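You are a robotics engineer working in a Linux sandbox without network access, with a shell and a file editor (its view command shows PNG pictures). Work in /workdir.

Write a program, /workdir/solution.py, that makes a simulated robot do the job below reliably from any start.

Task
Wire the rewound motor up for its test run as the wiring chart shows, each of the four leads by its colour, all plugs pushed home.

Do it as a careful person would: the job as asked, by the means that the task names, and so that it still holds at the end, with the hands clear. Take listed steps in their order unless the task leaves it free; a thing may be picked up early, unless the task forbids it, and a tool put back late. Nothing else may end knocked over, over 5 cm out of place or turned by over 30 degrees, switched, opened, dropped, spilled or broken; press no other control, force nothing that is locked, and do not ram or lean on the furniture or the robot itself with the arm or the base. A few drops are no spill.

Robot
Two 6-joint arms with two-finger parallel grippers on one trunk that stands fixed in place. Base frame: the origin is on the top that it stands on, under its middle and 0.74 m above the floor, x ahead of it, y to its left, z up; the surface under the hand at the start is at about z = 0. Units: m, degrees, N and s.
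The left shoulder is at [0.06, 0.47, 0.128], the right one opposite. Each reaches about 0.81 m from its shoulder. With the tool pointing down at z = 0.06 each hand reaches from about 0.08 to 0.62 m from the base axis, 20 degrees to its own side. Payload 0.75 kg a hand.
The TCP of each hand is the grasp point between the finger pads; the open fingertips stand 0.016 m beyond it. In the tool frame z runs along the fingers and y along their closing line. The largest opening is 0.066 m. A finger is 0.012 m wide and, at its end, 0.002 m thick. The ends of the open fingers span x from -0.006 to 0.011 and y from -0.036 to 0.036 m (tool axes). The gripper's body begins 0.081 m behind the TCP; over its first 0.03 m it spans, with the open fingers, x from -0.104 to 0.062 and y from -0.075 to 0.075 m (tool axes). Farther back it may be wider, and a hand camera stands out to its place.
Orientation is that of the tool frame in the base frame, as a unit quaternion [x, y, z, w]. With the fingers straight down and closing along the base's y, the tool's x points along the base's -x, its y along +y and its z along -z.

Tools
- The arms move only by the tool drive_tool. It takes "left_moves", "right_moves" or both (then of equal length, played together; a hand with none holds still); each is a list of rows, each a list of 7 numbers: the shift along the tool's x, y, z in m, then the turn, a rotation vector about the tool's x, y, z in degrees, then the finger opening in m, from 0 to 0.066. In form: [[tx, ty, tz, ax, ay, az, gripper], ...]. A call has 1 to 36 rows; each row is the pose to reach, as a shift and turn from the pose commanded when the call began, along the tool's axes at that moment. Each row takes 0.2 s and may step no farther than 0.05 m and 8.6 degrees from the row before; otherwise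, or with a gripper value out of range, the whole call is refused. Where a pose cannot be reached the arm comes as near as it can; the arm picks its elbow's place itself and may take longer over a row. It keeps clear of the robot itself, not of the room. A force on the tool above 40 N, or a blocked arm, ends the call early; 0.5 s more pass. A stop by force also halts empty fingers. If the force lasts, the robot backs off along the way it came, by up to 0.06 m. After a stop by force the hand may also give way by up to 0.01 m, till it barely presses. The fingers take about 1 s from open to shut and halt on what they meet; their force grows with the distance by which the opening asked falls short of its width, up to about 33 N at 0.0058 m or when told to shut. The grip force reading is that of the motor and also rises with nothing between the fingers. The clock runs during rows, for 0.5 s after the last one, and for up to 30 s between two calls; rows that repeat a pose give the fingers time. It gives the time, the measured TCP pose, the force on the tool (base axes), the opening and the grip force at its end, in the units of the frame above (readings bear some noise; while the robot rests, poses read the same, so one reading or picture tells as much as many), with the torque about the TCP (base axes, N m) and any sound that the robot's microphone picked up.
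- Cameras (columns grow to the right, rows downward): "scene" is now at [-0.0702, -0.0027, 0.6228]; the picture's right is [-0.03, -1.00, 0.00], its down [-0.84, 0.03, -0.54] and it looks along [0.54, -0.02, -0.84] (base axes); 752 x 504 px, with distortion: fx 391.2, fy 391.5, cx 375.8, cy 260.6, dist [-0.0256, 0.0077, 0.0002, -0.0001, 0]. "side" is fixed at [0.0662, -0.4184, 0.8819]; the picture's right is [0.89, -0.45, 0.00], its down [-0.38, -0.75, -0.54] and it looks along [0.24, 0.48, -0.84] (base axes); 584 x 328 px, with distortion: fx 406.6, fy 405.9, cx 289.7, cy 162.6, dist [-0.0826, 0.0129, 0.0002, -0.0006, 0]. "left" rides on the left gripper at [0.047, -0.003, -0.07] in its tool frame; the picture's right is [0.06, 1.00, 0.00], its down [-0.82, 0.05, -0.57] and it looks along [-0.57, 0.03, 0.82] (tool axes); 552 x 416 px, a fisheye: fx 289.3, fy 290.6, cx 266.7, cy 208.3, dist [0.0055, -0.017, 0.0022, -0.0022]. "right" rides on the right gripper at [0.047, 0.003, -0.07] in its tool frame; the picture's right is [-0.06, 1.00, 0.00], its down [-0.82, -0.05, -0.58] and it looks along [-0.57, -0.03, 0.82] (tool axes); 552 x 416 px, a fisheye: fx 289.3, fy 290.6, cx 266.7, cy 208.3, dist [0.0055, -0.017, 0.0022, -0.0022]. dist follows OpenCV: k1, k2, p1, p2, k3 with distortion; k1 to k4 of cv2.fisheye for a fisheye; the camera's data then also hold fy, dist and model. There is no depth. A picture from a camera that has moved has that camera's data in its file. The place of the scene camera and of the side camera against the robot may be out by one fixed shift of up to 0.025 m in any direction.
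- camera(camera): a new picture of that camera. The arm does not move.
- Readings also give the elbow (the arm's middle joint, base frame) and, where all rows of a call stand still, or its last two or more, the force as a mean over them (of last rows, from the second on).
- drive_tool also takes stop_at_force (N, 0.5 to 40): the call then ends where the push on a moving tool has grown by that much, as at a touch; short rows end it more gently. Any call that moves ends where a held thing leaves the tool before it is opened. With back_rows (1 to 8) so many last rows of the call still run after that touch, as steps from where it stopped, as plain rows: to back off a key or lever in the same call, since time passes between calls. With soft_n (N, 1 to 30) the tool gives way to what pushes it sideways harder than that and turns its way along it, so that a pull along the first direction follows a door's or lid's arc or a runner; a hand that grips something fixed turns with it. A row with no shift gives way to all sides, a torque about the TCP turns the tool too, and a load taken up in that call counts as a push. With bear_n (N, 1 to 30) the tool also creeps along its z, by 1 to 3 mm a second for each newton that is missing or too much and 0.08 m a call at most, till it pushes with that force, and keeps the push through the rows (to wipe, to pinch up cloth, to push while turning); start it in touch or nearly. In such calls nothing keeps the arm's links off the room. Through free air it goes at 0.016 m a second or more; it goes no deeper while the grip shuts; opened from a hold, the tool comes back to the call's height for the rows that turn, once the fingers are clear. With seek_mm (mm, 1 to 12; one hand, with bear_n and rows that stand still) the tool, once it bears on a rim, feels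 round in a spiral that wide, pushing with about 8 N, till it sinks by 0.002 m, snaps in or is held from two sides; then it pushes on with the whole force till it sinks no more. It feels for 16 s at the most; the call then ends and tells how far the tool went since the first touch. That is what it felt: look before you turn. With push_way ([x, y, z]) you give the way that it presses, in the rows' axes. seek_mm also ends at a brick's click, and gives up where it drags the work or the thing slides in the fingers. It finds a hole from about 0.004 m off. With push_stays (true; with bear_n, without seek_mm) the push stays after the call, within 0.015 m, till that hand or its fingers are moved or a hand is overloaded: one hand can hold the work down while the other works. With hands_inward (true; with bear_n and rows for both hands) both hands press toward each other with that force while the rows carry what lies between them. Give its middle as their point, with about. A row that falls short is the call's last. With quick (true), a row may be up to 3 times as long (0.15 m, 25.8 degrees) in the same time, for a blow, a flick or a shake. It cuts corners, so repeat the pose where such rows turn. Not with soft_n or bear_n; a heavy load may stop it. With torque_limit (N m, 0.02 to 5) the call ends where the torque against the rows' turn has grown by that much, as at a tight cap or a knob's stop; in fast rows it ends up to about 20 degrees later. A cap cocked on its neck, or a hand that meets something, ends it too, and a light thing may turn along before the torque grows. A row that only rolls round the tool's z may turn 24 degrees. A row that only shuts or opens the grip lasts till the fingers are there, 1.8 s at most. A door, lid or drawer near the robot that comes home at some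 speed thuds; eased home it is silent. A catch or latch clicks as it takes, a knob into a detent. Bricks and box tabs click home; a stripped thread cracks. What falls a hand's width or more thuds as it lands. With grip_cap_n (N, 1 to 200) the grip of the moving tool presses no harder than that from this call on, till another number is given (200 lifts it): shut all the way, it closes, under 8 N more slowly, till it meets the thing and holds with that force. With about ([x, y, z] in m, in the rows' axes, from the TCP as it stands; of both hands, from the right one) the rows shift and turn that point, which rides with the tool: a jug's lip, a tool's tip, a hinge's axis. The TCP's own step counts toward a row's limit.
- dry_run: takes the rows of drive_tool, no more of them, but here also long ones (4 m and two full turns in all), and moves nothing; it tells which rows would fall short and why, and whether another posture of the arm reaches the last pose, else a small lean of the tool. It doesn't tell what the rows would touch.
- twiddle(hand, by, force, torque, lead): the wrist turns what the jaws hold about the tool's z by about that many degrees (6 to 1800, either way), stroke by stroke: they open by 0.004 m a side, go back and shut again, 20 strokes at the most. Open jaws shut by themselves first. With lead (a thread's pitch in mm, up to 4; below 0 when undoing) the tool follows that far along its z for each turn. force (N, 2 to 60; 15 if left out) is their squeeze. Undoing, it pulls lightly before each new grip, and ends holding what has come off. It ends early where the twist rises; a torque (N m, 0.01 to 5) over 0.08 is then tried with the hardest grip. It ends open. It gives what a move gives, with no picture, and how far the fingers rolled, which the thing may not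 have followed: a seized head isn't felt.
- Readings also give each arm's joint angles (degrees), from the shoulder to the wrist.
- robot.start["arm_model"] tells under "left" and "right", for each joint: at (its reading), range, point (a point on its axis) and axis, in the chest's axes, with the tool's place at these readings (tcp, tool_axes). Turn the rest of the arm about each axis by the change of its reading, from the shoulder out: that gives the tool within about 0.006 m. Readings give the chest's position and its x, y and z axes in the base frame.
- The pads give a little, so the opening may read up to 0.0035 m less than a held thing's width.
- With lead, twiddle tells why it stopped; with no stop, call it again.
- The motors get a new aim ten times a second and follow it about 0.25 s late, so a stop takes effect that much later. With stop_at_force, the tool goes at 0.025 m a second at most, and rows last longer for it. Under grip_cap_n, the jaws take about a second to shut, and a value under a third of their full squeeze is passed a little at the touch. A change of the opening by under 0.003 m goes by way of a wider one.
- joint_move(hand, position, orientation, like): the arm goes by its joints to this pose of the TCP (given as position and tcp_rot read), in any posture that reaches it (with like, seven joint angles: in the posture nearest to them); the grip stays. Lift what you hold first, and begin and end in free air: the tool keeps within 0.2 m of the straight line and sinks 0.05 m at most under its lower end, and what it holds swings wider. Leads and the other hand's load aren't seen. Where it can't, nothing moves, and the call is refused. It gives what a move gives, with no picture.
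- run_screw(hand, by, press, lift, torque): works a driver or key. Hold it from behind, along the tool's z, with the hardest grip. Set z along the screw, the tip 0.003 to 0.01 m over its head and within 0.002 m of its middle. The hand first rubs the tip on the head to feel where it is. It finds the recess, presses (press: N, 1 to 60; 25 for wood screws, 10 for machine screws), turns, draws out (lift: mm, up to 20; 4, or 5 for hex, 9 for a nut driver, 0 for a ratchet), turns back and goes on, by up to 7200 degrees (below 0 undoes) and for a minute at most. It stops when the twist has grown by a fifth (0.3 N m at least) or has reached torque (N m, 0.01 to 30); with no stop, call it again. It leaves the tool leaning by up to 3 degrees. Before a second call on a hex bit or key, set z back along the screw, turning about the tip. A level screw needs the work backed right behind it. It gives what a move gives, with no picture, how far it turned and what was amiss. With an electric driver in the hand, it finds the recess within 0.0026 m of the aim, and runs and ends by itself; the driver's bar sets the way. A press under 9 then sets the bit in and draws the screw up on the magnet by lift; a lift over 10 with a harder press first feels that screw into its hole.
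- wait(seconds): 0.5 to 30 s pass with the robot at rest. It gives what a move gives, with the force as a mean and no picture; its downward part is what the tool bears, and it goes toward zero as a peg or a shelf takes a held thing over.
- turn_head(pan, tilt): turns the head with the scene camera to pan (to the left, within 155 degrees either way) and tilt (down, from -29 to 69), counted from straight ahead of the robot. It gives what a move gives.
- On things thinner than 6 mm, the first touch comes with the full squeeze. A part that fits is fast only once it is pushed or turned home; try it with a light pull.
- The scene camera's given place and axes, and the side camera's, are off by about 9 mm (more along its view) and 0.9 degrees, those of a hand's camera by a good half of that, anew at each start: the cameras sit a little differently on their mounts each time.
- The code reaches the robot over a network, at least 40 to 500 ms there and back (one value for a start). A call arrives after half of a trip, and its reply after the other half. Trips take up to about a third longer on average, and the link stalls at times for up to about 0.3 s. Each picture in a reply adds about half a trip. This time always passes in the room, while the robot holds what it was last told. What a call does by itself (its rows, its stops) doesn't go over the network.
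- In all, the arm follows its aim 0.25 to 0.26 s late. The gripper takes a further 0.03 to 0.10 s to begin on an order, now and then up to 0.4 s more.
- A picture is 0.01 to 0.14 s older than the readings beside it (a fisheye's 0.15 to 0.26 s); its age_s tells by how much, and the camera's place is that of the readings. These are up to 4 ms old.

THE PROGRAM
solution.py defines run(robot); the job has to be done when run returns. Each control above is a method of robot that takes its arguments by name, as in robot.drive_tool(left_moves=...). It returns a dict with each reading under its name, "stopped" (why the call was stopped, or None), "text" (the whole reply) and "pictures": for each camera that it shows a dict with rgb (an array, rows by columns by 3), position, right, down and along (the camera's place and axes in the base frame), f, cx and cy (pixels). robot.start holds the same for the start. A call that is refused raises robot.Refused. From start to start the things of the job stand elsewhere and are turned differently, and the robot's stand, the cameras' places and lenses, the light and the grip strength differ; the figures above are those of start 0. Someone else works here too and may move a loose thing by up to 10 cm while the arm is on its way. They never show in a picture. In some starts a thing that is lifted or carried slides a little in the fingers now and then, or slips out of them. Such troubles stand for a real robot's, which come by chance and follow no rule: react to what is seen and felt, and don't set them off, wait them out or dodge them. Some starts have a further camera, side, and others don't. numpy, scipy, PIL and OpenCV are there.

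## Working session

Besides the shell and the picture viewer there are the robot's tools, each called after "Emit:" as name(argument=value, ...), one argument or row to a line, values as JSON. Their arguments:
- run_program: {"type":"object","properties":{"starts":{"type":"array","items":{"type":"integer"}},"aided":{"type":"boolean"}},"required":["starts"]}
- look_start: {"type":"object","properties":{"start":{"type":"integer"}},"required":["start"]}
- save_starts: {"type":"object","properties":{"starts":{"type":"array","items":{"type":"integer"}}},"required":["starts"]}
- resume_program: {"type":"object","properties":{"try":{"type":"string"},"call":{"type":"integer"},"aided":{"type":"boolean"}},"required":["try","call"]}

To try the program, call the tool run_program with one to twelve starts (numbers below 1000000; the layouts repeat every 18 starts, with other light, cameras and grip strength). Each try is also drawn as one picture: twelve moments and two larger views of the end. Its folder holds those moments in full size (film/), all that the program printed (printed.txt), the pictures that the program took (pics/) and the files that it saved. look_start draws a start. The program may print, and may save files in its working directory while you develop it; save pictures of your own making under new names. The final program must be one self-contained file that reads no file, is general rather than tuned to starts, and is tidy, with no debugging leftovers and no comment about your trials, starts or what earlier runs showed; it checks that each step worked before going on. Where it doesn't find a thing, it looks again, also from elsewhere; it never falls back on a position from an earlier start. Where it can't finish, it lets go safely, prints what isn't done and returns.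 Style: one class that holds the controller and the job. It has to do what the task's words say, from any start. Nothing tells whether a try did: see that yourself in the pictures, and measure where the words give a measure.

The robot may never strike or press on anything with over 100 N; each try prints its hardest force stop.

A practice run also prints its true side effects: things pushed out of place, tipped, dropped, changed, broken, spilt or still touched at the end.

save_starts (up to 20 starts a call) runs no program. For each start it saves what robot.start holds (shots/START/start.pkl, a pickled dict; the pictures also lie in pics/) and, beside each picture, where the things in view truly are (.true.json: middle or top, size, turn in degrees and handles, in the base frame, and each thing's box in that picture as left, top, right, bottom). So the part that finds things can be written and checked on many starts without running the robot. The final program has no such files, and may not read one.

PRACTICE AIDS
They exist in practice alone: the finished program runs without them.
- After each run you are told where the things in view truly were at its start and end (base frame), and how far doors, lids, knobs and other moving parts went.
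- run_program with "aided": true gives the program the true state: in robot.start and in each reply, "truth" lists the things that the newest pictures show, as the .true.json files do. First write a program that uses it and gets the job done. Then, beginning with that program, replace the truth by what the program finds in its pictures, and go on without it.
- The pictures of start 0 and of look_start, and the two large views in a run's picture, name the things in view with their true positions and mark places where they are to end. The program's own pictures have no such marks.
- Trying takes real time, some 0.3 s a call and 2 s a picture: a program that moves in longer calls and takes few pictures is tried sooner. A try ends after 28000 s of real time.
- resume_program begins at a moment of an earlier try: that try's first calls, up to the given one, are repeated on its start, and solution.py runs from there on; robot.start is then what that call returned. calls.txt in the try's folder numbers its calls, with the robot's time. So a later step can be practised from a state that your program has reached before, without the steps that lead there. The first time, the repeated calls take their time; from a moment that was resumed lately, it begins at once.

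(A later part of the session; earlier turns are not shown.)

```bash
cd /workdir && cat src/d_motion.py
```

```text
    # ----------------------------------------------------------------------------------- motion

    def solve(self, arm, goal, q=None):
        """Joint angles near q that truly put the tool at goal, or None."""
        q = (arm.q if q is None else q).copy()
        for _ in range(40):
            pose, effect = true_tool(arm, q, self.state[arm.errors])
            miss, jacobian = twist_to(goal, pose), effect[:, :6]
            if abs(miss).max() < 2e-5:
                margin = np.minimum(q - arm.limits[:, 0], arm.limits[:, 1] - q)
                return q if margin.min() > 0.04 else None
            step = np.linalg.solve(jacobian.T @ jacobian + 1e-5 * np.eye(6), jacobian.T @ miss)
            q += step * min(1, 0.35 / abs(step).max())
        return None

    def glide(self, arm, goals, pace):
        """Rows of joint angles through the goals, with the tool going by about pace a row."""
        rows, q = [], arm.q
        for goal in goals:
            poses = [chain(arm, part)[0] for part in np.linspace(q, goal, 5)]
            steps = np.array([twist_to(b, a) for a, b in zip(poses, poses[1:])]).reshape(4, 2, 3)
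            far, swing = 4 * np.linalg.norm(steps, axis=2).max(0)
            count = int(max(far / pace, swing / 0.09, abs(goal - q).max() / 0.13)) + 1
            rows += list(np.linspace(q, goal, count + 1)[1:])
            q = goal
        return rows

    def drive(self, *moves, free=True):
        """Plays (arm, rows of joint angles), leading each joint by what its friction takes."""
        length = max(len(rows) for _, rows in moves)
        plans = []
        for arm, rows in moves:
            orders, way = [], np.zeros(6)
            for before, q in zip([arm.q] + rows, rows):
                way = np.clip(way + (q - before) / 0.0012, -1, 1)
                orders.append(q + arm.droop + arm.slack * way)
            plans.append((arm, orders + orders[-1:] * (length - len(rows)), way, arm.q))
        if not self.play(*[plan[:2] for plan in plans]):
            return False
        for arm, orders, way, start in plans:
            if free:
                surprise = orders[-1] - arm.q - arm.droop - arm.slack * way
                arm.droop += 0.5 * surprise * abs(way)
                arm.slack = np.clip(arm.slack + 0.15 * surprise * way, 0.001, 0.025)
        return True

    def play(self, *moves):
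        """Sends (arm, rows of joint orders) as they are; False if the robot stopped short."""
        for first in range(0, len(moves[0][1]), 24):
            part = [(arm, orders[first:first + 24]) for arm, orders in moves]
            rows = {}
            for arm, orders in part:
                steps = [inverse(chain(arm, arm.order)[0]) @ chain(arm, q)[0] for q in orders]
                rows[arm.name + "_moves"] = [
                    np.r_[step[:3, 3], np.degrees(turn_vector(step[:3, :3])), arm.grip].tolist()
                    for step in steps]
            try:
                self.take(self.robot.drive_tool(**rows))
            except self.robot.Refused:
                return False
            for arm, orders in part:
                arm.order = arm.q if self.reply["stopped"] else orders[-1]
            if self.reply["stopped"]:
                return False
        return True

    def settle(self, arm, goal, point, tolerance, tries=6):
        """Corrects the hand till a point of the tool frame is where goal puts it."""
        for _ in range(tries):
            pose, effect = true_tool(arm, arm.q, self.state[arm.errors])
            miss = np.r_[carry(goal, point) - carry(pose, point), twist_to(goal, pose)[3:]]
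            weight = 1 / np.r_[tolerance, [0.025] * 3]
            if np.linalg.norm((miss * weight)[:3]) < 1 and abs(miss * weight)[3:].max() < 1.2:
                return True
            rows = effect[:, :6].copy()
            rows[:3] -= skew(pose[:3, :3] @ point) @ rows[3:]
            rows *= weight[:, None]
            moving = list(range(6))
            while True:
                step = np.zeros(6)
                part = rows[:, moving]
                step[moving] = np.linalg.solve(part.T @ part + 100 * np.eye(len(moving)),
                                               part.T @ (miss * weight))
                share = abs(step[moving]) * np.linalg.norm(part, axis=0)
                if share.min() > 0.45 or len(moving) == 1:
                    break
                del moving[share.argmin()]
            self.drive((arm, [arm.q + step]))
        return False

    def set_grip(self, arm, opening):
        arm.grip = opening
        return self.play((arm, [arm.order]))

    # --------------------------------------------------------------------------- finding a way

    def fixtures(self):
        """The things on the bench that stay where they are, as blocks."""
        return robot_blocks(self.arms) + [
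            part for name in self.slots for part in box_blocks(name, self.box_pose(name))]

    def obstacles(self):
        """The fixtures, the sloping chart behind the motor and the plugs that are in."""
        blocks = self.fixtures()
        if "motor" in self.slots:
            blocks += [block(self.box_pose("motor"), (0.23 + 0.45 * z, 0.45), (-0.33, 0.33), z + 0.05)
                       for z in np.arange(0, 0.25, 0.05)]
            blocks.append(block(self.box_pose("motor"), (-0.08, 1), (0.49, 1), 0.06))
        return blocks + [block(np.eye(4), *self.socket(*socket)[:2], top, radius)
                         for socket in self.plugged for top, radius in ((0.068, BARREL), (0.085, 0.003))]

    def clearance(self, arm, q, opening, blocks):
        """The least room to spare round the hand and forearm at joint angles q."""
        pose = self.tool(arm, q)
        elbow, wrist = chain(arm, q)[2][[2, 4]]
        shape, room = hand_shape(round(opening, 3))
        hand = carry(pose, shape)
        return min((gaps(hand, blocks) - room).min(),
                   (hand[:, 2] - room)[shape[:, 2] < -0.02].min() - 0.004,
                   gaps(np.linspace(elbow, wrist, 12), blocks).min() - 0.04,
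                   elbow[1] - self.arms[1].points[0, 1] + 0.035)

    def trace(self, arm, stances, q, opening, blocks):
        """Joint angles along straight legs between stances; None if blocked or out of reach."""
        way = []
        room = min(0, self.clearance(arm, q, opening, blocks) - 0.001)
        for a, b in zip(stances, stances[1:]):
            count = int(max(np.linalg.norm((b - a)[:3]) / 0.028, np.linalg.norm((b - a)[3:]) / 5.5) + 0.999)
            for stance in np.linspace(a, b, count + 1)[1:]:
                before, q = q, self.solve(arm, pose_of(stance), q)
                if (q is None or abs(q - before).max() > 0.5 or q[4] < 0.15
                        or self.clearance(arm, q, opening, blocks) < room):
                    return None
                way.append(q)
        return way or [q]

    def route(self, arm, goal, q=None, opening=None):
        """Joint angles along a free way up, across and down to the stance goal, or None."""
        q = arm.q if q is None else q
        opening = opening or max(arm.grip, 2 * BARREL)
        start, blocks = stance_of(self.tool(arm, q)), self.obstacles()
        swing = (goal[3] - start[3] + 180) % 360 - 180
        near = np.linalg.norm((goal - start)[:2]) < 0.02 and abs(swing) < 15
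        ways = []
        for yaw in start[3] + np.array([swing, swing - 360 * np.sign(swing)])[:1 + (abs(swing) > 60)]:
            end = np.r_[goal[:3], yaw, goal[4:]]
            for height in (0.0 if near else 0.09, 0.14, 0.2):
                a, b = (raised(stance, max(0, height - stance[2])) for stance in (start, end))
                back, front = sorted((a, b), key=lambda stance: -stance[0])
                dx, dy = abs(b - a)[:2] + 1e-6
                corner = np.r_[front[0], back[1], (back + (front - back) * dx / (dx + dy))[2:]]
                ways += [[start, a, *via, b, end] for via in (
                    [], [corner], [np.r_[b[:3], a[3:]]], [np.r_[a[:3], b[3:]]])]
        if self.plugged:
            cables = [block(np.eye(4), *self.socket(*socket)[:2], 0.17, 0.035) for socket in self.plugged]
            ways.sort(key=lambda way: gaps(np.linspace(way[:-1], way[1:], 20).reshape(-1, 6)[:, :3], cables).min() < 0)
        return next(filter(None, (self.trace(arm, way, q, opening, blocks) for way in ways)), None)

    def slide(self, arm, *stances, pace=0.01, free=True):
        """Takes the hand a short way in straight lines."""
        way = [self.solve(arm, pose_of(stance)) for stance in stances]
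        return (all(q is not None for q in way)
                and self.drive((arm, self.glide(arm, way, pace)), free=free))

    def travel(self, *goals):
        """Takes each (arm, stance) there at the same time; False if one of them can't."""
        ways = [(arm, self.route(arm, goal)) for arm, goal in goals]
        moves = [(arm, self.glide(arm, way, 0.035)) for arm, way in ways if way]
        return bool(moves) and self.drive(*moves) and len(moves) == len(goals)
```

```bash
cd /workdir && cat src/b_plugs.py src/c_locate.py src/e_survey.py
```

```text
# ------------------------------------------------------------------------------------- plugs

def tint(view, colour):
    """How much each pixel of a picture looks like a lead of this colour."""
    r, g, b = np.moveaxis(np.log(cv2.GaussianBlur(view.rgb, (0, 0), 0.6) * view.balance + 12), -1, 0)
    hues = {"red": r - np.maximum(g, b) - 0.7 * abs(g - b) - 0.1,
            "yellow": np.minimum(r, g) - b - 0.5 * abs(r - g) - 0.05,
            "blue": 1.6 * (b - np.maximum(r, g) - 0.08)}
    if colour in hues:
        return np.clip(hues[colour], 0, 0.8)
    return np.minimum(r + b - 2 * g, 0.1) - g - 4 * np.maximum(np.max(list(hues.values()), 0), 0)


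def disc(size):
    return cv2.getStructuringElement(cv2.MORPH_ELLIPSE, (size, size))


def block_mask(view, blocks, level):
    """1 where the parts of blocks above that level hide the picture."""
    mask = np.zeros(view.rgb.shape[:2], np.uint8)
    spokes = np.array([heading(a) for a in range(10, 360, 20)])
    for x, y, cos, sin, deep, wide, radius, top in blocks:
        if level - 0.003 < top < 0.17 and max(deep, wide) < 0.2:
            rim = np.sign(spokes) * [deep, wide, 0] + spokes * radius
            rim = rim @ [[cos, sin, 0], [-sin, cos, 0], UP] + [x, y, 0]
            pixels = project(view, np.vstack([rim + (level - BARREL) * UP, rim + top * UP]))
            if in_picture(view, pixels).any():
                cv2.fillConvexPoly(mask, cv2.convexHull(pixels.round().astype(np.int32)), 1)
    return mask


def find_plugs(view, colour, plane, hidden, turns=range(0, 360, 10)):
    """Plugs that lie in a plane, given as a grid of points 1 mm apart; the best match first."""
    pixels = project(view, plane)
    seen = (in_picture(view, pixels) & (sample(hidden, pixels) < 0.5)).astype(np.float32)
    flat = cv2.morphologyEx(sample(tint(view, colour), pixels), cv2.MORPH_CLOSE, disc(5))
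    light = np.log(sample(view.rgb, pixels).min(-1) + 12)
    thick, broad = (cv2.morphologyEx(flat, cv2.MORPH_OPEN, disc(size)) for size in (7, 29))
    blobs = cv2.erode(((thick - broad > 0.22) * seen)[::2, ::2], np.ones((2, 2)))
    cells = 2.0 * np.argwhere(blobs)[:6000]
    if not len(cells):
        return []
    # The parts of a plug and of the ground round it, in mm along and across it, and if they show.
    length = range(-11, 12, 3)
    parts = [(length[:4], (-3.5, 0, 3.5), 1), (length[4:], (-3.5, 0, 3.5), 1),
             ((-17, -20, -23), (-0.7, 0.7), 1), (length, (-9,), 0), (length, (9,), 0),
             ((-19, -22), (-6, 6), 0), ((18, 21, 25), (-4.5, 4.5), 0), ((18, 20, 22, 24), (0,), 0)]
    spots = [np.array([(u, v) for u in us for v in vs], float) for us, vs, _ in parts]
    member = np.repeat(np.eye(len(parts)), [len(spot) for spot in spots], 0)
    wanted, spots = member @ [part[2] for part in parts], np.vstack(spots)
    scores = []
    for angle in turns:
        at = (cells[:, None] + spots @ turn(UP * np.radians(angle))[:2, :2].T)[..., ::-1]
        value, weight = sample(flat, at), sample(seen, at) + 1e-4
        means = (value * weight) @ member / (weight @ member)
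        ground = np.median(means[:, 3:7], 1)
        contrast = np.maximum(means[:, :2].mean(1) - ground, 0.35)
        share = np.clip(((value - ground[:, None]) / contrast[:, None] - 0.2) / 0.55, 0, 1)
        wrong = (abs(share - wanted) * weight + (0.2 + 0.3 * wanted) * (1 - weight)) @ member / member.sum(0)
        shine = np.diff((sample(light, at) @ member / member.sum(0))[:, -2:])[:, 0]
        scores.append(1 - np.linalg.norm(wrong, axis=1) - 0.2 * np.clip(1 - shine / 0.15, 0, 1))
    angles, scores = np.array(turns)[np.argmax(scores, 0)], np.max(scores, 0)
    axes = unit(np.array([plane[1, 0], plane[0, 1]]) - plane[0, 0])
    plugs = []
    while scores.max() > 0.25:
        best = scores.argmax()
        near = np.linalg.norm(cells - cells[best], axis=1)
        weight = np.exp((scores - scores[best]) / 0.04) * (near < 5)
        plugs.append(Record(colour=colour, score=scores[best], axis=heading(angles[best])[:2] @ axes,
                            place=plane[0, 0] + 0.001 * weight @ cells / weight.sum() @ axes))
        scores[near < 11.5] = -1
    return plugs


def plug_outline(place, axis, eye):
    """Points on a plug's outline as seen from eye, and their outward ways.

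    The last eleven are four on its shoulder, six on its nose and the tip of its pin.
    """
    ahead = (eye - place) @ axis
    facing = eye - place - ahead * axis
    distance, facing = np.linalg.norm(facing), unit(facing)
    across = np.cross(axis, facing)
    points, ways = [], []
    flanks = [(s, BARREL) for s in np.linspace(-0.0125, 0.01, 9)]
    for along, radius in flanks + [(-0.0165, 0.0036), (-0.0195, 0.0033), (-0.0225, 0.0029)]:
        for side in (1, -1):
            ways.append(unit(side * across + facing * radius / distance))
            points.append(place + along * axis + radius * ways[-1])
    for along, radius, spots in ((-HALF_BARREL, 0.0058, (-0.87, -0.8, 0.8, 0.87)),
                                 (HALF_BARREL, 0.0047, (-0.65, -0.5, -0.2, 0.2, 0.5, 0.65)),
                                 (HALF_BARREL + PIN, 0.0006, (0,))):
        far = -1 if ahead / along > 1 else 1
        for spot in spots:
            ways.append(np.sign(along) * axis)
            points.append(place + along * axis
                          + radius * (spot * across + far * np.sqrt(1 - spot ** 2) * facing))
    return np.array(points), np.array(ways)


def find_edges(view, hue, pixels, ways, reach):
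    """How far out along ways a plug's edge truly lies from each pixel, and how sharply it shows."""
    steps = np.arange(-reach - 2, reach + 2.1, 0.5)
    at = pixels[:, None] + ways[:, None] * steps[:, None]
    rgb, hue = (np.gradient(cv2.GaussianBlur(sample(image, at), (9, 1), 1.5, borderType=cv2.BORDER_REPLICATE), axis=1)
                for image in (view.rgb, hue))
    hue[-1] = rgb[-1].sum(-1)
    sharp = np.linalg.norm(rgb, axis=-1)
    best = (sharp * np.clip(-hue / 0.02, 0, 1))[:, 4:-4].argmax(1) + 4
    three = [sharp[np.arange(len(best)), best + k] for k in (-1, 0, 1)]
    found = (three[1] >= np.maximum(three[0], three[2])) & (hue[np.arange(len(best)), best] < 0)
    return steps[best] + 0.5 * vertex(*three), np.clip(three[1] / 4 - 0.25, 0, 1) * found


def fit_plug(view, plug, shifts, swings):
    """Fits a plug's outline to a picture. shifts and swings say, as vectors, how it may be off."""
    hue = tint(view, plug.colour)
    freedom = np.array([np.r_[shift, 0, 0, 0] for shift in shifts]
                       + [np.r_[0, 0, 0, swing] for swing in swings])

    def placed(amounts):
        twist = amounts @ freedom
        return plug.place + twist[:3], turn(twist[3:]) @ plug.axis

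    def outline(amounts):
        points, ways = plug_outline(*placed(amounts), view.pose[:3, 3])
        pixels = project(view, points)
        return pixels, unit(project(view, points + 1e-4 * ways) - pixels)

    amounts = np.zeros(len(freedom))
    scale = view.focal[0] / np.linalg.norm(plug.place - view.pose[:3, 3])
    for reach in (round(2 + 0.0012 * scale), 2.5, 1.5):
        pixels, ways = outline(amounts)
        offsets, sharp = find_edges(view, hue, pixels, ways, reach)
        weight = sharp * in_picture(view, pixels) / 0.35
        rates = [((outline(amounts + step)[0] - pixels) * ways).sum(1) / 1e-3
                 for step in np.eye(len(amounts)) * 1e-3]
        rows = np.transpose(rates + [np.full(len(pixels), 0.4)])
        fit, misfit = robust_solve(rows * weight[:, None], offsets * weight,
                                   np.ones(len(amounts) + 1), np.r_[-amounts, 0])
        amounts = amounts + fit[:-1]
    place, axis = placed(amounts)
    misfit = offsets - rows @ fit
    return Record(colour=plug.colour, place=place, axis=axis, score=plug.score, misfit=misfit,
                  agree=(sharp > 0.2) & (abs(misfit) < 0.9))


def standing_plug(view, colour, socket):
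    """How far short of home a picture shows the plug in the socket at that place, or None."""
    facing = unit((view.pose[:3, 3] - socket) * [1, 1, 0])
    across = np.cross(UP, facing)
    guess = Record(colour=colour, place=socket + (HALF_BARREL + 0.001) * UP, axis=-UP, score=0)
    plug = fit_plug(view, guess, [0.001 * across], [0.02 * facing])
    if plug.agree[:-11].mean() < 0.5:
        return None
    heights = np.arange(0.014, 0.042, 0.0002)
    line = plug.place - (socket[2] + heights - plug.place[2])[:, None, None] * plug.axis
    sides = line + 0.0039 * facing + [[0.0045], [-0.0045]] * across
    strips = np.log(sample(view.rgb, project(view, sides)) + 25)
    unlike = np.linalg.norm(strips - np.median(strips[:55], 0), axis=-1)
    shoulder = heights[np.argmax(np.cumsum(0.3 - np.minimum(unlike, 0.7).mean(1)))]
    return shoulder - 2 * HALF_BARREL + 0.0008 if shoulder > 0.025 else None


# ------------------------------------------------------------- a plug in the hand: tool frame

def lean_of(held):
    """The lean of the hand that stands a held plug upright."""
    return np.degrees(np.arctan2(held.axis[0], held.axis[2]))


def tip_of(held):
    return held.place + (HALF_BARREL + PIN) * held.axis


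def slipped(held, slide=0.0, swing=0.0):
    """A held plug, slid along itself and swung by so many degrees between the pads."""
    return Record(colour=held.colour, place=held.place + slide * held.axis, score=-100 * abs(slide),
                  axis=turn(np.radians(swing) * SIDEWAYS) @ unit(held.axis * [1, 0, 1]))


def fit_held(view, held, sink):
    normal = np.cross(held.axis, SIDEWAYS)
    return fit_plug(view, held, [0.003 * held.axis, 0.0005 * SIDEWAYS, sink * normal],
                    [0.02 * normal])


def find_slide(view, held, sink, least):
    """The held plug where it has slid to; None if too few points of its ends show."""
    fits = [fit_held(view, slipped(held, slide), sink) for slide in np.linspace(-0.009, 0.009, 7)]
    best = max(fits, key=lambda fit: fit.score + fit.agree[-11:].sum() + 0.3 * fit.agree.sum())
    return best if best.agree[-11:].sum() >= least else None


def pin_length(view, held):
    """How long a held plug's pin seems against the plain bench."""
    lengths = np.arange(0.004, 0.022, 0.0001)
    line = held.place + (HALF_BARREL + lengths)[:, None, None] * held.axis
    strip = sample(view.rgb, project(view, line + np.linspace(-SIDEWAYS, SIDEWAYS, 31) * 0.0045))
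    ground = np.linspace(strip[:, :4].mean(1), strip[:, -4:].mean(1), 31, axis=1)
    shows = np.linalg.norm(strip - ground, axis=-1)[:, 8:-8].mean(1)
    low, high = np.percentile(shows[100:], 15), np.median(shows[:60])
    for _ in range(2):
        end = np.argmax(np.cumsum(np.clip((shows - low) / max(high - low, 1), 0, 0.8) - 0.4))
        high = min(np.median(shows[max(0, end - 30):max(1, end - 10)]), 30)
    return lengths[end]


def find_swing(view, held):
    """The held plug as it has swung, told by its outline and by how long its pin seems."""
    swings = np.arange(-24, 15, 1.5)
    odds = np.exp(-0.5 * ((swings - 1.2) / 1.5) ** 2) + np.exp(-0.5 * ((swings + 4) / 10) ** 2) / 15
    for i, swing in enumerate(swings):
        fit = fit_held(view, slipped(held, 0, swing), 0.0005)
        odds[i] *= np.exp(-0.5 * ((pin_length(view, fit) - PIN) / 0.0004) ** 2) + 0.005
        odds[i] *= np.exp(-0.6 * np.minimum(fit.misfit[:-1] ** 2, 1).sum())
    return fit_held(view, slipped(held, 0, odds @ swings / odds.sum()), 0.0003)


def held_firmly(held):
    """Whether a plug lies deep enough between the pads, and so that it can be pushed home."""
    off = held.place - GRIP
    return (30 < lean_of(held) < 82 and abs(off @ held.axis - 0.002) < 0.007
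            and off @ np.cross(held.axis, SIDEWAYS) < 0.0025)


class Wiring:
    """The controller of both arms and the job."""

    def __init__(self, robot):
        self.robot = robot
        self.arms = [make_arm(robot.start, name, i) for i, name in enumerate(("left", "right"))]
        self.sounds = ""
        self.take(robot.start)
        for arm in self.arms:
            arm.order = arm.q
        # One filter holds both arms' errors and each box's x, y and yaw.
        spread = np.r_[ARM_ERRORS, ARM_ERRORS, np.tile([0.1, 0.1, 0.5], len(BOXES))]
        self.state, self.covariance = np.zeros(len(spread)), np.diag(spread ** 2)
        self.slots = {}
        self.lids = {}
        self.plugged = set()        # the sockets, as (box, colour), with a plug in them ...
        self.home = set()           # ... and those where it has snapped home
        self.last_seen = {colour: [] for colour in CHART}
        self.in_sight = []          # the loose plugs in the newest picture
        self.tried = []             # the places where a grasp has been tried

    # ------------------------------------------------------------------- where things truly are

    def take(self, reply):
        self.reply = reply
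        self.sounds += str(reply.get("heard") or "")
        for arm in self.arms:
            arm.q = read_joints(arm, reply)

    def opening(self, arm):
        return self.reply[arm.name + "_grip_width"]

    def tool(self, arm, q=None):
        return true_tool(arm, arm.q if q is None else q, self.state[arm.errors])[0]

    def box_pose(self, name):
        x, y, yaw = self.state[self.slots[name]]
        return frame(turn(UP * yaw), [x, y, BOX_TOP])

    def socket(self, name, colour):
        return carry(self.box_pose(name), [0, BOXES[name].sockets[colour], 0])

    def snap(self, arm):
        view = make_view(self.robot.camera(camera=arm.name)["pictures"][arm.name])
        view.q, view.opening, view.balance = arm.q, self.opening(arm), arm.balance
        return view

    def adopt(self, arm, view):
        """Gives a picture its expected pose; the arm's rest error fades with the way it came."""
        if arm.seen_at is not None:
            keep = np.exp(-0.1 - np.linalg.norm(view.q - arm.seen_at) / 0.6)
            rest = np.arange(arm.errors.stop - 6, arm.errors.stop)
            self.state[rest] *= keep
            self.covariance[rest] *= keep
            self.covariance[:, rest] *= keep
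            self.covariance[rest, rest] += (1 - keep ** 2) * REST ** 2
        arm.seen_at = view.q
        view.pose = self.tool(arm, view.q) @ arm.mount
        view.fingers = finger_mask(view, arm.mount, view.opening)
        view.marks = []

    def correct(self, arm, view, marks, prior, noise=0.2):
        """Updates the filter from its prior by marks: (box, place on the box, pixel)."""
        state, covariance = prior
        weight = np.ones(len(marks))
        for tolerance in (8, 3, 1.5, 1, 1):
            tool, effect = true_tool(arm, view.q, self.state[arm.errors])
            view.pose = tool @ arm.mount
            poses = {name: self.box_pose(name) for name in self.slots}
            points = np.array([carry(poses[name], place) for name, place, _ in marks])
            misfit = np.array([pixel for _, _, pixel in marks]) - project(view, points)
            rows = np.zeros((len(marks), 2, len(state)))
            for row, rate, point, mark in zip(rows, pixel_rates(view, points), points, marks):
                row[:, arm.errors] = rate @ (skew(point - tool[:3, 3]) @ effect[3:] - effect[:3])
                swing = skew(UP) @ (point - poses[mark[0]][:3, 3])
                row[:, self.slots[mark[0]]] = np.c_[rate[:, :2], rate @ swing]
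            rows = rows.reshape(-1, len(state))
            scatter = rows @ covariance @ rows.T + np.diag(np.repeat(noise ** 2 / weight, 2))
            gain = np.linalg.solve(scatter, rows @ covariance).T
            new = state + gain @ (misfit.ravel() + rows @ (self.state - state))
            left = np.linalg.norm(misfit - (rows @ (new - self.state)).reshape(-1, 2), axis=1)
            weight = 1 / (1 + (left / tolerance) ** 2) ** 2
            self.state = new
        self.covariance = covariance - gain @ scatter @ gain.T
        view.pose = self.tool(arm, view.q) @ arm.mount
        view.marks = [mark for mark, miss in zip(marks, left) if miss < 1.2]

    def locate_by_rings(self, arm, view):
        """Finds whole boxes in a picture, wherever they stand, and corrects the filter."""
        self.adopt(arm, view)
        rings = find_rings(view)
        marks = []
        for index, (name, box) in enumerate(BOXES.items()):
            group = group_rings(rings, box)
            if group is None:
                continue
            middle = np.mean([ring.place for ring in group], 0)
            if name not in self.slots:
                first = 2 * len(ARM_ERRORS) + 3 * index
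                self.slots[name] = slice(first, first + 3)
                yaw = np.radians(bearing(group[-1].place - group[0].place) - 90)
                self.state[self.slots[name]] = [*middle[:2], yaw]
            if np.linalg.norm(middle - self.box_pose(name)[:3, 3]) < 0.08:
                marks += [(name, [0, y, 0], r.pixel) for y, r in zip(box.sockets.values(), group)]
        if marks:
            self.correct(arm, view, marks, (self.state, self.covariance))

    def locate(self, arm, view):
        """Corrects the filter by the lettering of the boxes that a picture shows."""
        self.adopt(arm, view)
        prior = self.state, self.covariance
        for reach in (0.014, 0.004, 0.0025):
            marks = []
            for name, lid in self.lids.items():
                pose = self.box_pose(name)
                sight = view.pose[:3, 3] - pose[:3, 3]
                if sight[2] / (sight @ sight) > 1.3:
                    found = match_lid(view, BOXES[name], pose, lid, reach)
                    marks += [(name, *pair) for pair in zip(*found)]
            if len(marks) < 3:
                break
            self.correct(arm, view, marks, prior)
        if len(view.marks) < 4:
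            self.state, self.covariance = prior
            view.pose, view.marks = self.tool(arm, view.q) @ arm.mount, []

    def look(self, arm):
        view = self.snap(arm)
        self.locate(arm, view)
        return view

    def learn_lid(self, name, view):
        """Keeps a flattened picture of a box's top if this view shows all of it."""
        pixels = project(view, carry(self.box_pose(name), lid_grid(BOXES[name])))
        rings = sum(mark[0] == name for mark in view.marks)
        if rings == len(BOXES[name].sockets) and visible(view, pixels)[4:88].mean() > 0.99:
            self.lids[name] = sample(view.rgb, pixels)

    # ----------------------------------------------------------------------------------- survey

    def lookout(self, arm, place, height, yaw=0, lean=-15, beyond=0.22):
        """The stance whose camera, from that height, sees place so far beyond the fingertips."""
        axes, lens = attitude(yaw, lean), arm.mount[:3, 3]
        sight = axes @ turn([0, beyond, 0]) @ ([FINGER_EDGES[1], 0, FINGER_END] - lens)
        eye = place + sight * (height - place[2]) / sight[2]
        return stance_of(frame(axes, eye - axes @ lens))

    def rest(self, arm):
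        """The stance in which an arm is out of the other's way and overlooks its own side."""
        return np.array([0.27, arm.side * 0.32, 0.21, 0, -15, 0])

    def find_boxes(self):
        """Calibrates both hands' cameras and looks round till all three boxes are found."""
        views = {arm.name: [] for arm in self.arms}
        for count, (x, y, z, yaw, lean) in enumerate((
                (0.27, 0.3, 0.2, -25, -15), (0.27, 0.15, 0.23, 0, -12), (0.33, 0.15, 0.23, 0, -12),
                (0.24, 0.13, 0.26, 0, -22), (0.3, 0.24, 0.26, 0, -20), (0.34, 0.2, 0.26, 0, 0))):
            self.travel(*[(arm, np.array([x, arm.side * y, z, arm.side * yaw, lean, 0]))
                          for arm in self.arms])
            for arm in self.arms:
                views[arm.name].append(self.snap(arm))
                if count == 1:
                    first = make_view(self.robot.start["pictures"][arm.name])
                    arm.mount = fit_mount([first] + views[arm.name], arm.mount)
                    arm.balance = white_balance(views[arm.name], arm.mount)
                while count and views[arm.name]:
                    self.locate_by_rings(arm, views[arm.name].pop())
            if len(self.slots) == len(BOXES):
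                return True
        return False

    def study(self, *pairs):
        """Has each (arm, box name) look at that box from the front, then from above for its lid."""
        for height, lean in ((0.15, 28), (0.18, -6), (0.2, 2), (0.19, -18), (0.23, -4)):
            pairs = [(arm, name) for arm, name in pairs if name not in self.lids]
            self.travel(*[(arm, self.lookout(arm, self.box_pose(name)[:3, 3], height + 0.03 * (name == "motor"), 0, lean))
                          for arm, name in pairs])
            for arm, name in pairs:
                view = self.snap(arm)
                self.locate_by_rings(arm, view)
                if lean < 0:
                    self.learn_lid(name, view)

    def survey(self):
        """Finds the boxes and learns how their tops look."""
        left, right = self.arms
        if self.find_boxes():
            self.study((left, "supply"), (right, "capacitor"))
            self.travel((right, self.rest(right)))
            self.study((left, "motor"))
        return len(self.lids) == len(BOXES)
```

```bash
cd /workdir/dev && cat rl.py notes.py t33.py t20.py ed.py resume.py logrobot.py pics.py; ls /workdir/runs
```

```text
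import sys; sys.path.insert(0,'/workdir/dev'); sys.path.insert(0,'/workdir')
from logrobot import load
from solution import *
from mont import mont
import pickle,glob,os,time
np.set_printoptions(precision=1,suppress=True,linewidth=220)
def P(p): return f"{p.place*1e3} y{bearing(-p.axis):.0f} d{np.degrees(np.arcsin(-p.axis[2])):.0f} s{p.score:.2f} a{getattr(p,'agree',np.zeros(1)).mean():.2f}" if p else 'None'
def H(p): return f"{p.place*1e3} l{np.degrees(np.arctan2(p.axis[0],p.axis[2])):.1f} a{getattr(p,'agree',np.zeros(1))[-11:].sum():.0f}" if p else 'None'
def S(s): return f"{np.r_[s[:3]*1e3,s[3:]]}"
class Log:
    def __init__(s,run):
        s.run=run; L=load(f'/workdir/runs/{run}/log.pkl'); s.calls=[l for l in L if l[0]!='note']
        s.notes=[l for l in L if l[0]=='note']; s.tr=[l[2][1] for l in s.notes if l[2][0]=='trace']
        s.lids=([{}]+[l[2][1] for l in s.notes if l[2][0]=='lids'])[-1]
    def find(s,name,n=None): return [t for t in s.tr if t.name==name and (n is None or t.n==n)]
    def w(s,t,after=False):
        w=Wiring(Record(start=s.calls[0][2],note=lambda*a:None)); vars(w).update(pickle.loads(t.after if after else t.before)); w.lids=s.lids; return w
    def arm(s,w,name): return w.arms[name=='right']
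    def view(s,n):
        t=[t for t in s.tr if t.name=='look' and t.n<=n][-1]; w=s.w(t,True); arm=s.arm(w,t.args[0])
        v=make_view(s.calls[t.n][2]['pictures'][arm.name]); vars(v).update(vars(t.out)); v.fingers=finger_mask(v,arm.mount,v.opening); return w,arm,v
    def truth(s,n,colour):
        while not s.calls[n][2].get('truth'): n-=1
        return [t for t in s.calls[n][2]['truth'] if colour+' test plug' in str(t.get('name',t))]
def runs(pre): return sorted((os.path.basename(p) for p in glob.glob(f'/workdir/runs/{pre}*')),key=lambda r:(r[:3],int(r.split('start')[1].split('_')[0])))
def bgr(v): return np.ascontiguousarray(np.clip(v.rgb,0,255).astype(np.uint8)[...,::-1])
from rl import *
def show(g,a=0,b=9999,brief=False):
    line=''
    for t in g.tr:
        if not a<=t.n<=b: continue
        k=t.name; s=None
        if k=='scan' and not brief: s=' | '.join(p.colour[:3]+P(p) for p in pickle.loads(t.after)['in_sight'])
        elif k=='choose_grasp' and (not brief or not t.out): s=t.out and S(t.out.stance)+f' o{t.out.opening*1e3:.0f}' or 'None'
        elif k=='travel' and not t.out and t.args: s='FAILED '+S(t.args[0][1].round(3))+str(g.calls[t.n][2].get('stopped') if t.n>t.n0 else 'no route')[:150]
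        elif k=='pinch':
            w=g.w(t,True); arm=g.arm(w,t.args[0]); off=(stance_of(w.tool(arm))-t.args[1].stance)[:3]*1e3
            if not brief or not t.out or abs(off).max()>3.5 or abs(t.args[1].stance[5])>10: s=f"{t.out} {S(t.args[1].stance.round(3)).replace(' ',',').replace(',,',',').replace(',,',',')} off{off} w{w.opening(arm)*1e3:.1f}"
        elif k=='held_plug' and (not brief or (t.kw if not t.out else not held_firmly(t.out) or np.linalg.norm(t.out.place-t.args[1].place)>.004 or abs(lean_of(t.out)-lean_of(t.args[1]))>12)): s=H(t.args[1])+' -> '+H(t.out)
        elif k=='push':
            B=[x for x in g.find('bear') if t.n0<x.n<=t.n]; snapped=any('snap' in str(g.calls[n][2].get('heard')) for n in range(t.n0+1,t.n+1))
            if not brief or not snapped or max(x.out[1] for x in B[:-2])>14: s=f"{t.out} {'snap' if snapped else ''} "+' '.join(f"{(x.args[2][:3]+x.out[0]-t.args[3][:3])*1e3}/{x.out[1]:.0f}" for x in (B[-3:-2] if brief else B))
        elif k in('lay_down','unplug','hoist','press_home'): s=f"from {t.n0} {t.args[1] if k in('unplug','press_home') else ''}"
        elif k=='plug_in': s=f"{t.args[2][0][:3]} {t.args[2][1]} {'ok' if t.out else 'FAILED'}"
        if brief and s=='None': print(f'{t.n}?',end=' ')
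        elif s: print(t.n,'' if k=='plug_in' else k,s,end=' ; ' if brief and k=='plug_in' else '\n')
    print()
if __name__=='__main__':
    x=[a for a in sys.argv[1:] if a!='-b']
    for r in ([x[0]] if '_' in x[0] else runs(x[0])): print('#',r); show(Log(r),*map(int,x[1:]),brief='-b' in sys.argv)
from t20 import *
def tr(w,arm,stances,q,opening):
    blocks=w.obstacles(); room = min(0, w.clearance(arm, q, opening, blocks) - 0.001)
    for a, b in zip(stances, stances[1:]):
        count = int(max(np.linalg.norm((b - a)[:3]) / 0.028, np.linalg.norm((b - a)[3:]) / 5.5) + 0.999)
        for stance in np.linspace(a, b, count + 1)[1:]:
            before, q = q, w.solve(arm, pose_of(stance), q)
            if q is None: return f'unreach {S(stance)} {np.degrees(before)}'
            if abs(q - before).max() > 0.5 or q[4] < 0.15: return f'jump {S(stance)} {np.degrees(before)}{np.degrees(q)}'
            if w.clearance(arm, q, opening, blocks) < room: return f'room {S(stance)} '+why(w,arm,q,opening)
    return 'ok'
if __name__=='__main__':
  for run in ('010_start20',):
    g=Log(run); w=g.w(g.tr[-1],True)
    for arm in w.arms:
        for c in LEADS[arm.name]:
          for box in CHART[c]:
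            w.last_seen={c:[] for c in CHART}
            socket=(box,c); axis = turn(np.radians(55) * SIDEWAYS) @ UP; held = Record(colour=c, place=GRIP + 0.001 * axis, axis=axis); yaw=w.plan_seat(arm,held,socket); q0=arm.q; arm.grip=0.02
            start=raised(w.seat_stance(held,socket,yaw),.05); q=w.route(arm,start)[-1]; spot=w.free_spot(arm,c)
            above = np.r_[spot.place[:2], .44, -45 * arm.side, 40, 0]; landed = above + np.r_[0.15 * (start - above)[:2], 0.24 - .44, 0, 0, 0]
            print(socket,spot.place*1e3,tr(w,arm,[start, np.r_[start[:2], above[2:]], above, landed],q,.012))
from rl import *
def why(w,arm,q,opening):
    blocks=w.obstacles(); pose=w.tool(arm,q); elbow,wrist=chain(arm,q)[2][[2,4]]; shape,room=hand_shape(round(opening,3)); hand=carry(pose,shape)
    G=np.array([gaps(hand,[b])-room for b in blocks]); i,j=np.unravel_index(G.argmin(),G.shape)
    return f"hand {G.min()*1e3:.0f} blk{np.array(blocks[i])[[0,1,7]]*1e3} pt{shape[j]*1e3} bench {((hand[:,2]-room)[shape[:,2]<-.02].min()-.004)*1e3:.0f} fore {(gaps(np.linspace(elbow,wrist,12),blocks).min()-.04)*1e3:.0f} elb {(arm.side*(arm.points[0,1]-elbow[1])+.035)*1e3:.0f} q{np.degrees(q).round()}"
def reach(w,arm,stance):
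    q=w.solve(arm,pose_of(w.rest(arm)),arm.zero)
    for part in np.linspace(w.rest(arm),stance,5)[1:]:
        p=q; q=w.solve(arm,pose_of(part),q)
        if q is None: print('  unreachable after',np.degrees(p)); return None
    return q
if __name__=='__main__':
  for run in ('009_start5','009_start19'):
    g=Log(run)
    for t in g.find('travel'):
        if not t.out:
            w=g.w(t); arm=g.arm(w,t.args[0][0]) if t.args else None
            if arm: print(run,t.n,arm.name,S(stance_of(w.tool(arm))),'->',S(t.args[0][1]),arm.grip,why(w,arm,arm.q,arm.grip))
  print(np.degrees(arm.limits).T if arm else '')
  g=Log('009_start5')
  for n in (121,171,145):
    t=g.find('plan_grasp',n)[0]; w=g.w(t); arm=g.arm(w,t.args[0]); p=t.args[1]
    for lean in (35,25):
        q=reach(w,arm,np.r_[p.place,bearing(-p.axis),-lean,0])
        if q is not None: print(n,lean,why(w,arm,q,.026))
  g=Log('009_start19')
  for n in range(173,184):
    c=g.calls[n]
    if c[0]=='drive_tool': print(n,c[2]['right_position'],c[2]['right_joint angles'],c[2]['right_force'],c[2]['stopped'],len(c[1]['right_moves']))
def sub(f,a,b,n=1):
    f='/workdir/src/'+f if '/' not in f else f
    s=open(f).read(); assert a in s,(f,a); open(f,'w').write(s.replace(a,b) if n==0 else s.replace(a,b,n))
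def cut(f,a,b,new=''):
    """replace from the start of a up to (not including) b"""
    f='/workdir/src/'+f; s=open(f).read(); i=s.index(a); j=s.index(b,i+1) if b else len(s); open(f,'w').write(s[:i]+new+s[j:])
import sys,pickle; sys.path.insert(0,'/workdir/dev')
from logrobot import *
NAMES='look scan held_plug standing_plug choose_grasp travel settle pinch pick lay_down plug_in push wire unplug hoist press_home inspect enter bear take_hold search'.split()
def resume(robot,Wiring,run,n,name=None):
    L=load(f'/workdir/runs/{run}/log.pkl'); tr=[l[2][1] for l in L if l[0]=='note' and l[2][0]=='trace']
    t=[t for t in tr if t.n0==n and (name is None or t.name==name)][-1]
    w=Wiring(Record(start=L[0][2])); 
    d=pickle.loads(t.before)
    for a,b in zip(w.arms,d.pop('arms')): vars(a).update(vars(b))
    vars(w).update(d); w.lids=[l[2][1] for l in L if l[0]=='note' and l[2][0]=='lids'][-1]
    class R:
        start=L[0][2]; Refused=robot.Refused
        def __getattr__(s,k): return getattr(robot,k)
    w.robot=LogRobot(R()); w.take(robot.start) if 'left_position' in robot.start else 0; traced(w,NAMES)
    args=[w.arms[a=='right'] if isinstance(a,str) and a in('left','right') else a for a in t.args]
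    return w,args,tr
import pickle, time, copy, numpy as np
from types import SimpleNamespace as Record
class LogRobot:
    """Development wrapper: records every call and reply."""
    def __init__(s,robot,file='log.pkl'):
        s.r=robot; s.start=robot.start; s.Refused=robot.Refused; s.n=0; s.f=open(file,'wb'); pickle.dump(('start',{},robot.start),s.f); s.truth=robot.start.get('truth'); s.t=0
    def note(s,*a): pickle.dump(('note',s.n,a),s.f); s.f.flush()
    def __getattr__(s,name):
        def call(**k):
            r=getattr(s.r,name)(**k); s.n+=1; pickle.dump((name,k,r),s.f); s.f.flush()
            if r.get('truth'): s.truth=r['truth']
            s.t=r.get('t',s.t)
            return r
        return call
def slim(x):
    if isinstance(x,Record) and hasattr(x,'rgb'): return Record(**{k:v for k,v in vars(x).items() if k not in('rgb','fingers')})
    if isinstance(x,Record) and hasattr(x,'limits'): return x.name
    if isinstance(x,Record): return Record(**{k:slim(v) for k,v in vars(x).items()})
    if isinstance(x,(tuple,list)): return type(x)(slim(v) for v in x)
    return x
def traced(w,names):
    seen=[0]
    def snap():
        d={k:v for k,v in vars(w).items() if k not in('robot','lids','reply') and not callable(v)}
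        d['reply']={k:v for k,v in w.reply.items() if k not in('pictures','truth','text')}
        if len(w.lids)!=seen[0]: seen[0]=len(w.lids); w.robot.note('lids',w.lids)
        return pickle.dumps(d)
    def wrap(name):
        f=getattr(w,name)
        def g(*a,**k):
            n0=w.robot.n; before=snap(); t=time.process_time(); r=f(*a,**k)
            w.robot.note('trace',Record(name=name,n0=n0,n=w.robot.n,args=slim(a),kw=k,out=slim(r),before=before,after=snap(),cpu=time.process_time()-t)); return r
        setattr(w,name,g)
    for n in names:
        if hasattr(w,n): wrap(n)
def load(f):
    out=[]
    with open(f,'rb') as h:
        while True:
            try: out.append(pickle.load(h))
            except Exception: return out
import sys; sys.path.insert(0,'/workdir/dev')
from logrobot import load
from mont import mont
import numpy as np, os
def calls(run): return [l for l in load(f'/workdir/runs/{run}/log.pkl') if l[0]!='note']
if __name__=='__main__':
    ims=[];lab=[]
    for a in sys.argv[3:]:
        if '_' in a: L=calls(a); run=a; continue
        n=int(a)
        while L[n][0]!='camera': n-=1
        p=list(L[n][2]['pictures'].values())[0]; ims.append(np.ascontiguousarray(np.asarray(p['rgb'])[...,::-1])); lab.append(f'{run} {n}')
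    mont(ims,int(sys.argv[2]),sys.argv[1],labels=lab,size=eval(os.environ.get('SZ','None')))
002_start16
003_start0
004_start12
004_start16
004_start5
005_start3
006_start17
006_start5
007_start5
008_start19
008_start20
008_start21
008_start22
008_start25
008_start26
008_start29
008_start32
009_start19
009_start5
010_start0
010_start16
010_start19
010_start20
010_start22
010_start5
011_start22
012_start22
013_start22
014_start22
015_start0
015_start16
015_start19
015_start5
016_start39
016_start43
016_start45
016_start47
016_start900002
016_start900004
```

```bash
cd /workdir/dev && python3 notes.py 016_start900004 -b | cut -c1-260 | tail -50
```

```text
607 held_plug [ 2.5  0.  10.6] l91.4 a0 -> [ 3.  -0.2 10.7] l91.6 a7
611 lay_down from 607 
624 held_plug [ 3.  -0.  11.7] l93.0 a0 -> [ 3.6 -0.2 11.5] l92.6 a7
628 lay_down from 624 
641 held_plug [ 3.8 -0.  11.5] l92.5 a0 -> [ 4.2 -0.1 11.8] l93.2 a6
645 lay_down from 641 
645 travel FAILED [167.  -1.  90.  15.  38.   0.]no route
671 held_plug [ 3.  -0.  11.6] l92.7 a0 -> [ 3.7 -0.1 11.4] l92.8 a6
675 lay_down from 671 
688 held_plug [ 3.8  0.  11.5] l91.8 a0 -> [ 3.9 -0.1 11.5] l91.5 a6
692 lay_down from 688 
706 held_plug [ 3.5  0.  11.1] l92.4 a0 -> [ 3.9 -0.2 10.8] l93.3 a6
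710 lay_down from 706 
725 held_plug [ 2.3 -0.  10.6] l92.8 a0 -> [ 2.7 -0.2 10.6] l92.1 a7
729 lay_down from 725 
743 held_plug [ 2.8  0.  10.7] l92.4 a0 -> [ 3.7 -0.2 10.8] l92.0 a6
747 lay_down from 743 
760 held_plug [ 2.9 -0.  10.7] l92.7 a0 -> [ 3.6 -0.1 10.7] l91.2 a6
764 lay_down from 760 
777 held_plug [ 2.9  0.  11.4] l92.3 a0 -> [ 3.2 -0.2 11.2] l91.8 a8
781 lay_down from 777 
794 held_plug [ 3.  -0.  11.3] l92.2 a0 -> [ 3.3 -0.2 11.3] l92.9 a6
798 lay_down from 794 
812 held_plug [ 0.3 -0.  10.6] l92.4 a0 -> [ 1.3 -0.2 10.4] l92.5 a7
816 lay_down from 812 
829 held_plug [ 4.1 -0.  11.1] l92.2 a0 -> [ 4.  -0.1 11.2] l92.3 a6
833 lay_down from 829 
833 travel FAILED [167.  -1.  90.  15.  38.   0.]no route
859 held_plug [ 3.2  0.  11.4] l92.4 a0 -> [ 3.7 -0.1 11.4] l94.1 a6
863 lay_down from 859 
876 held_plug [ 4.   0.  10.6] l92.8 a0 -> [ 3.5 -0.2 10.5] l92.8 a7
880 lay_down from 876 
894 held_plug [ 2.2  0.  10.5] l91.6 a0 -> [ 2.6 -0.2 10.7] l92.0 a7
898 lay_down from 894 
911 held_plug [ 6.4 -0.  12.2] l94.2 a0 -> [ 5.8 -0.1 12. ] l93.1 a6
915 lay_down from 911 
928 held_plug [ 5.  -0.  12.7] l92.5 a0 -> [ 4.6 -0.2 12.6] l92.7 a6
932 lay_down from 928 
945 held_plug [ 5.5 -0.  11.9] l93.5 a0 -> [ 5.8 -0.2 11.5] l94.1 a6
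949 lay_down from 945 
962 held_plug [ 3.9 -0.  11.1] l92.7 a0 -> [ 3.5 -0.1 11.1] l93.1 a6
966 lay_down from 962 
980 held_plug [ 5.2 -0.  12. ] l92.5 a0 -> [ 5.  -0.2 12.2] l92.4 a6
984 lay_down from 980 
997 held_plug [ 3.1  0.  11.1] l89.4 a0 -> [-0.9 -0.2 11.6] l91.0 a7
1001 lay_down from 997 
1014 held_plug [ 3.6 -0.  11.2] l93.3 a0 -> [ 4.1 -0.2 11. ] l92.0 a7
1018 lay_down from 1014 
1018 travel FAILED [166.  -1.  90.  15.  38.   0.]no route
```

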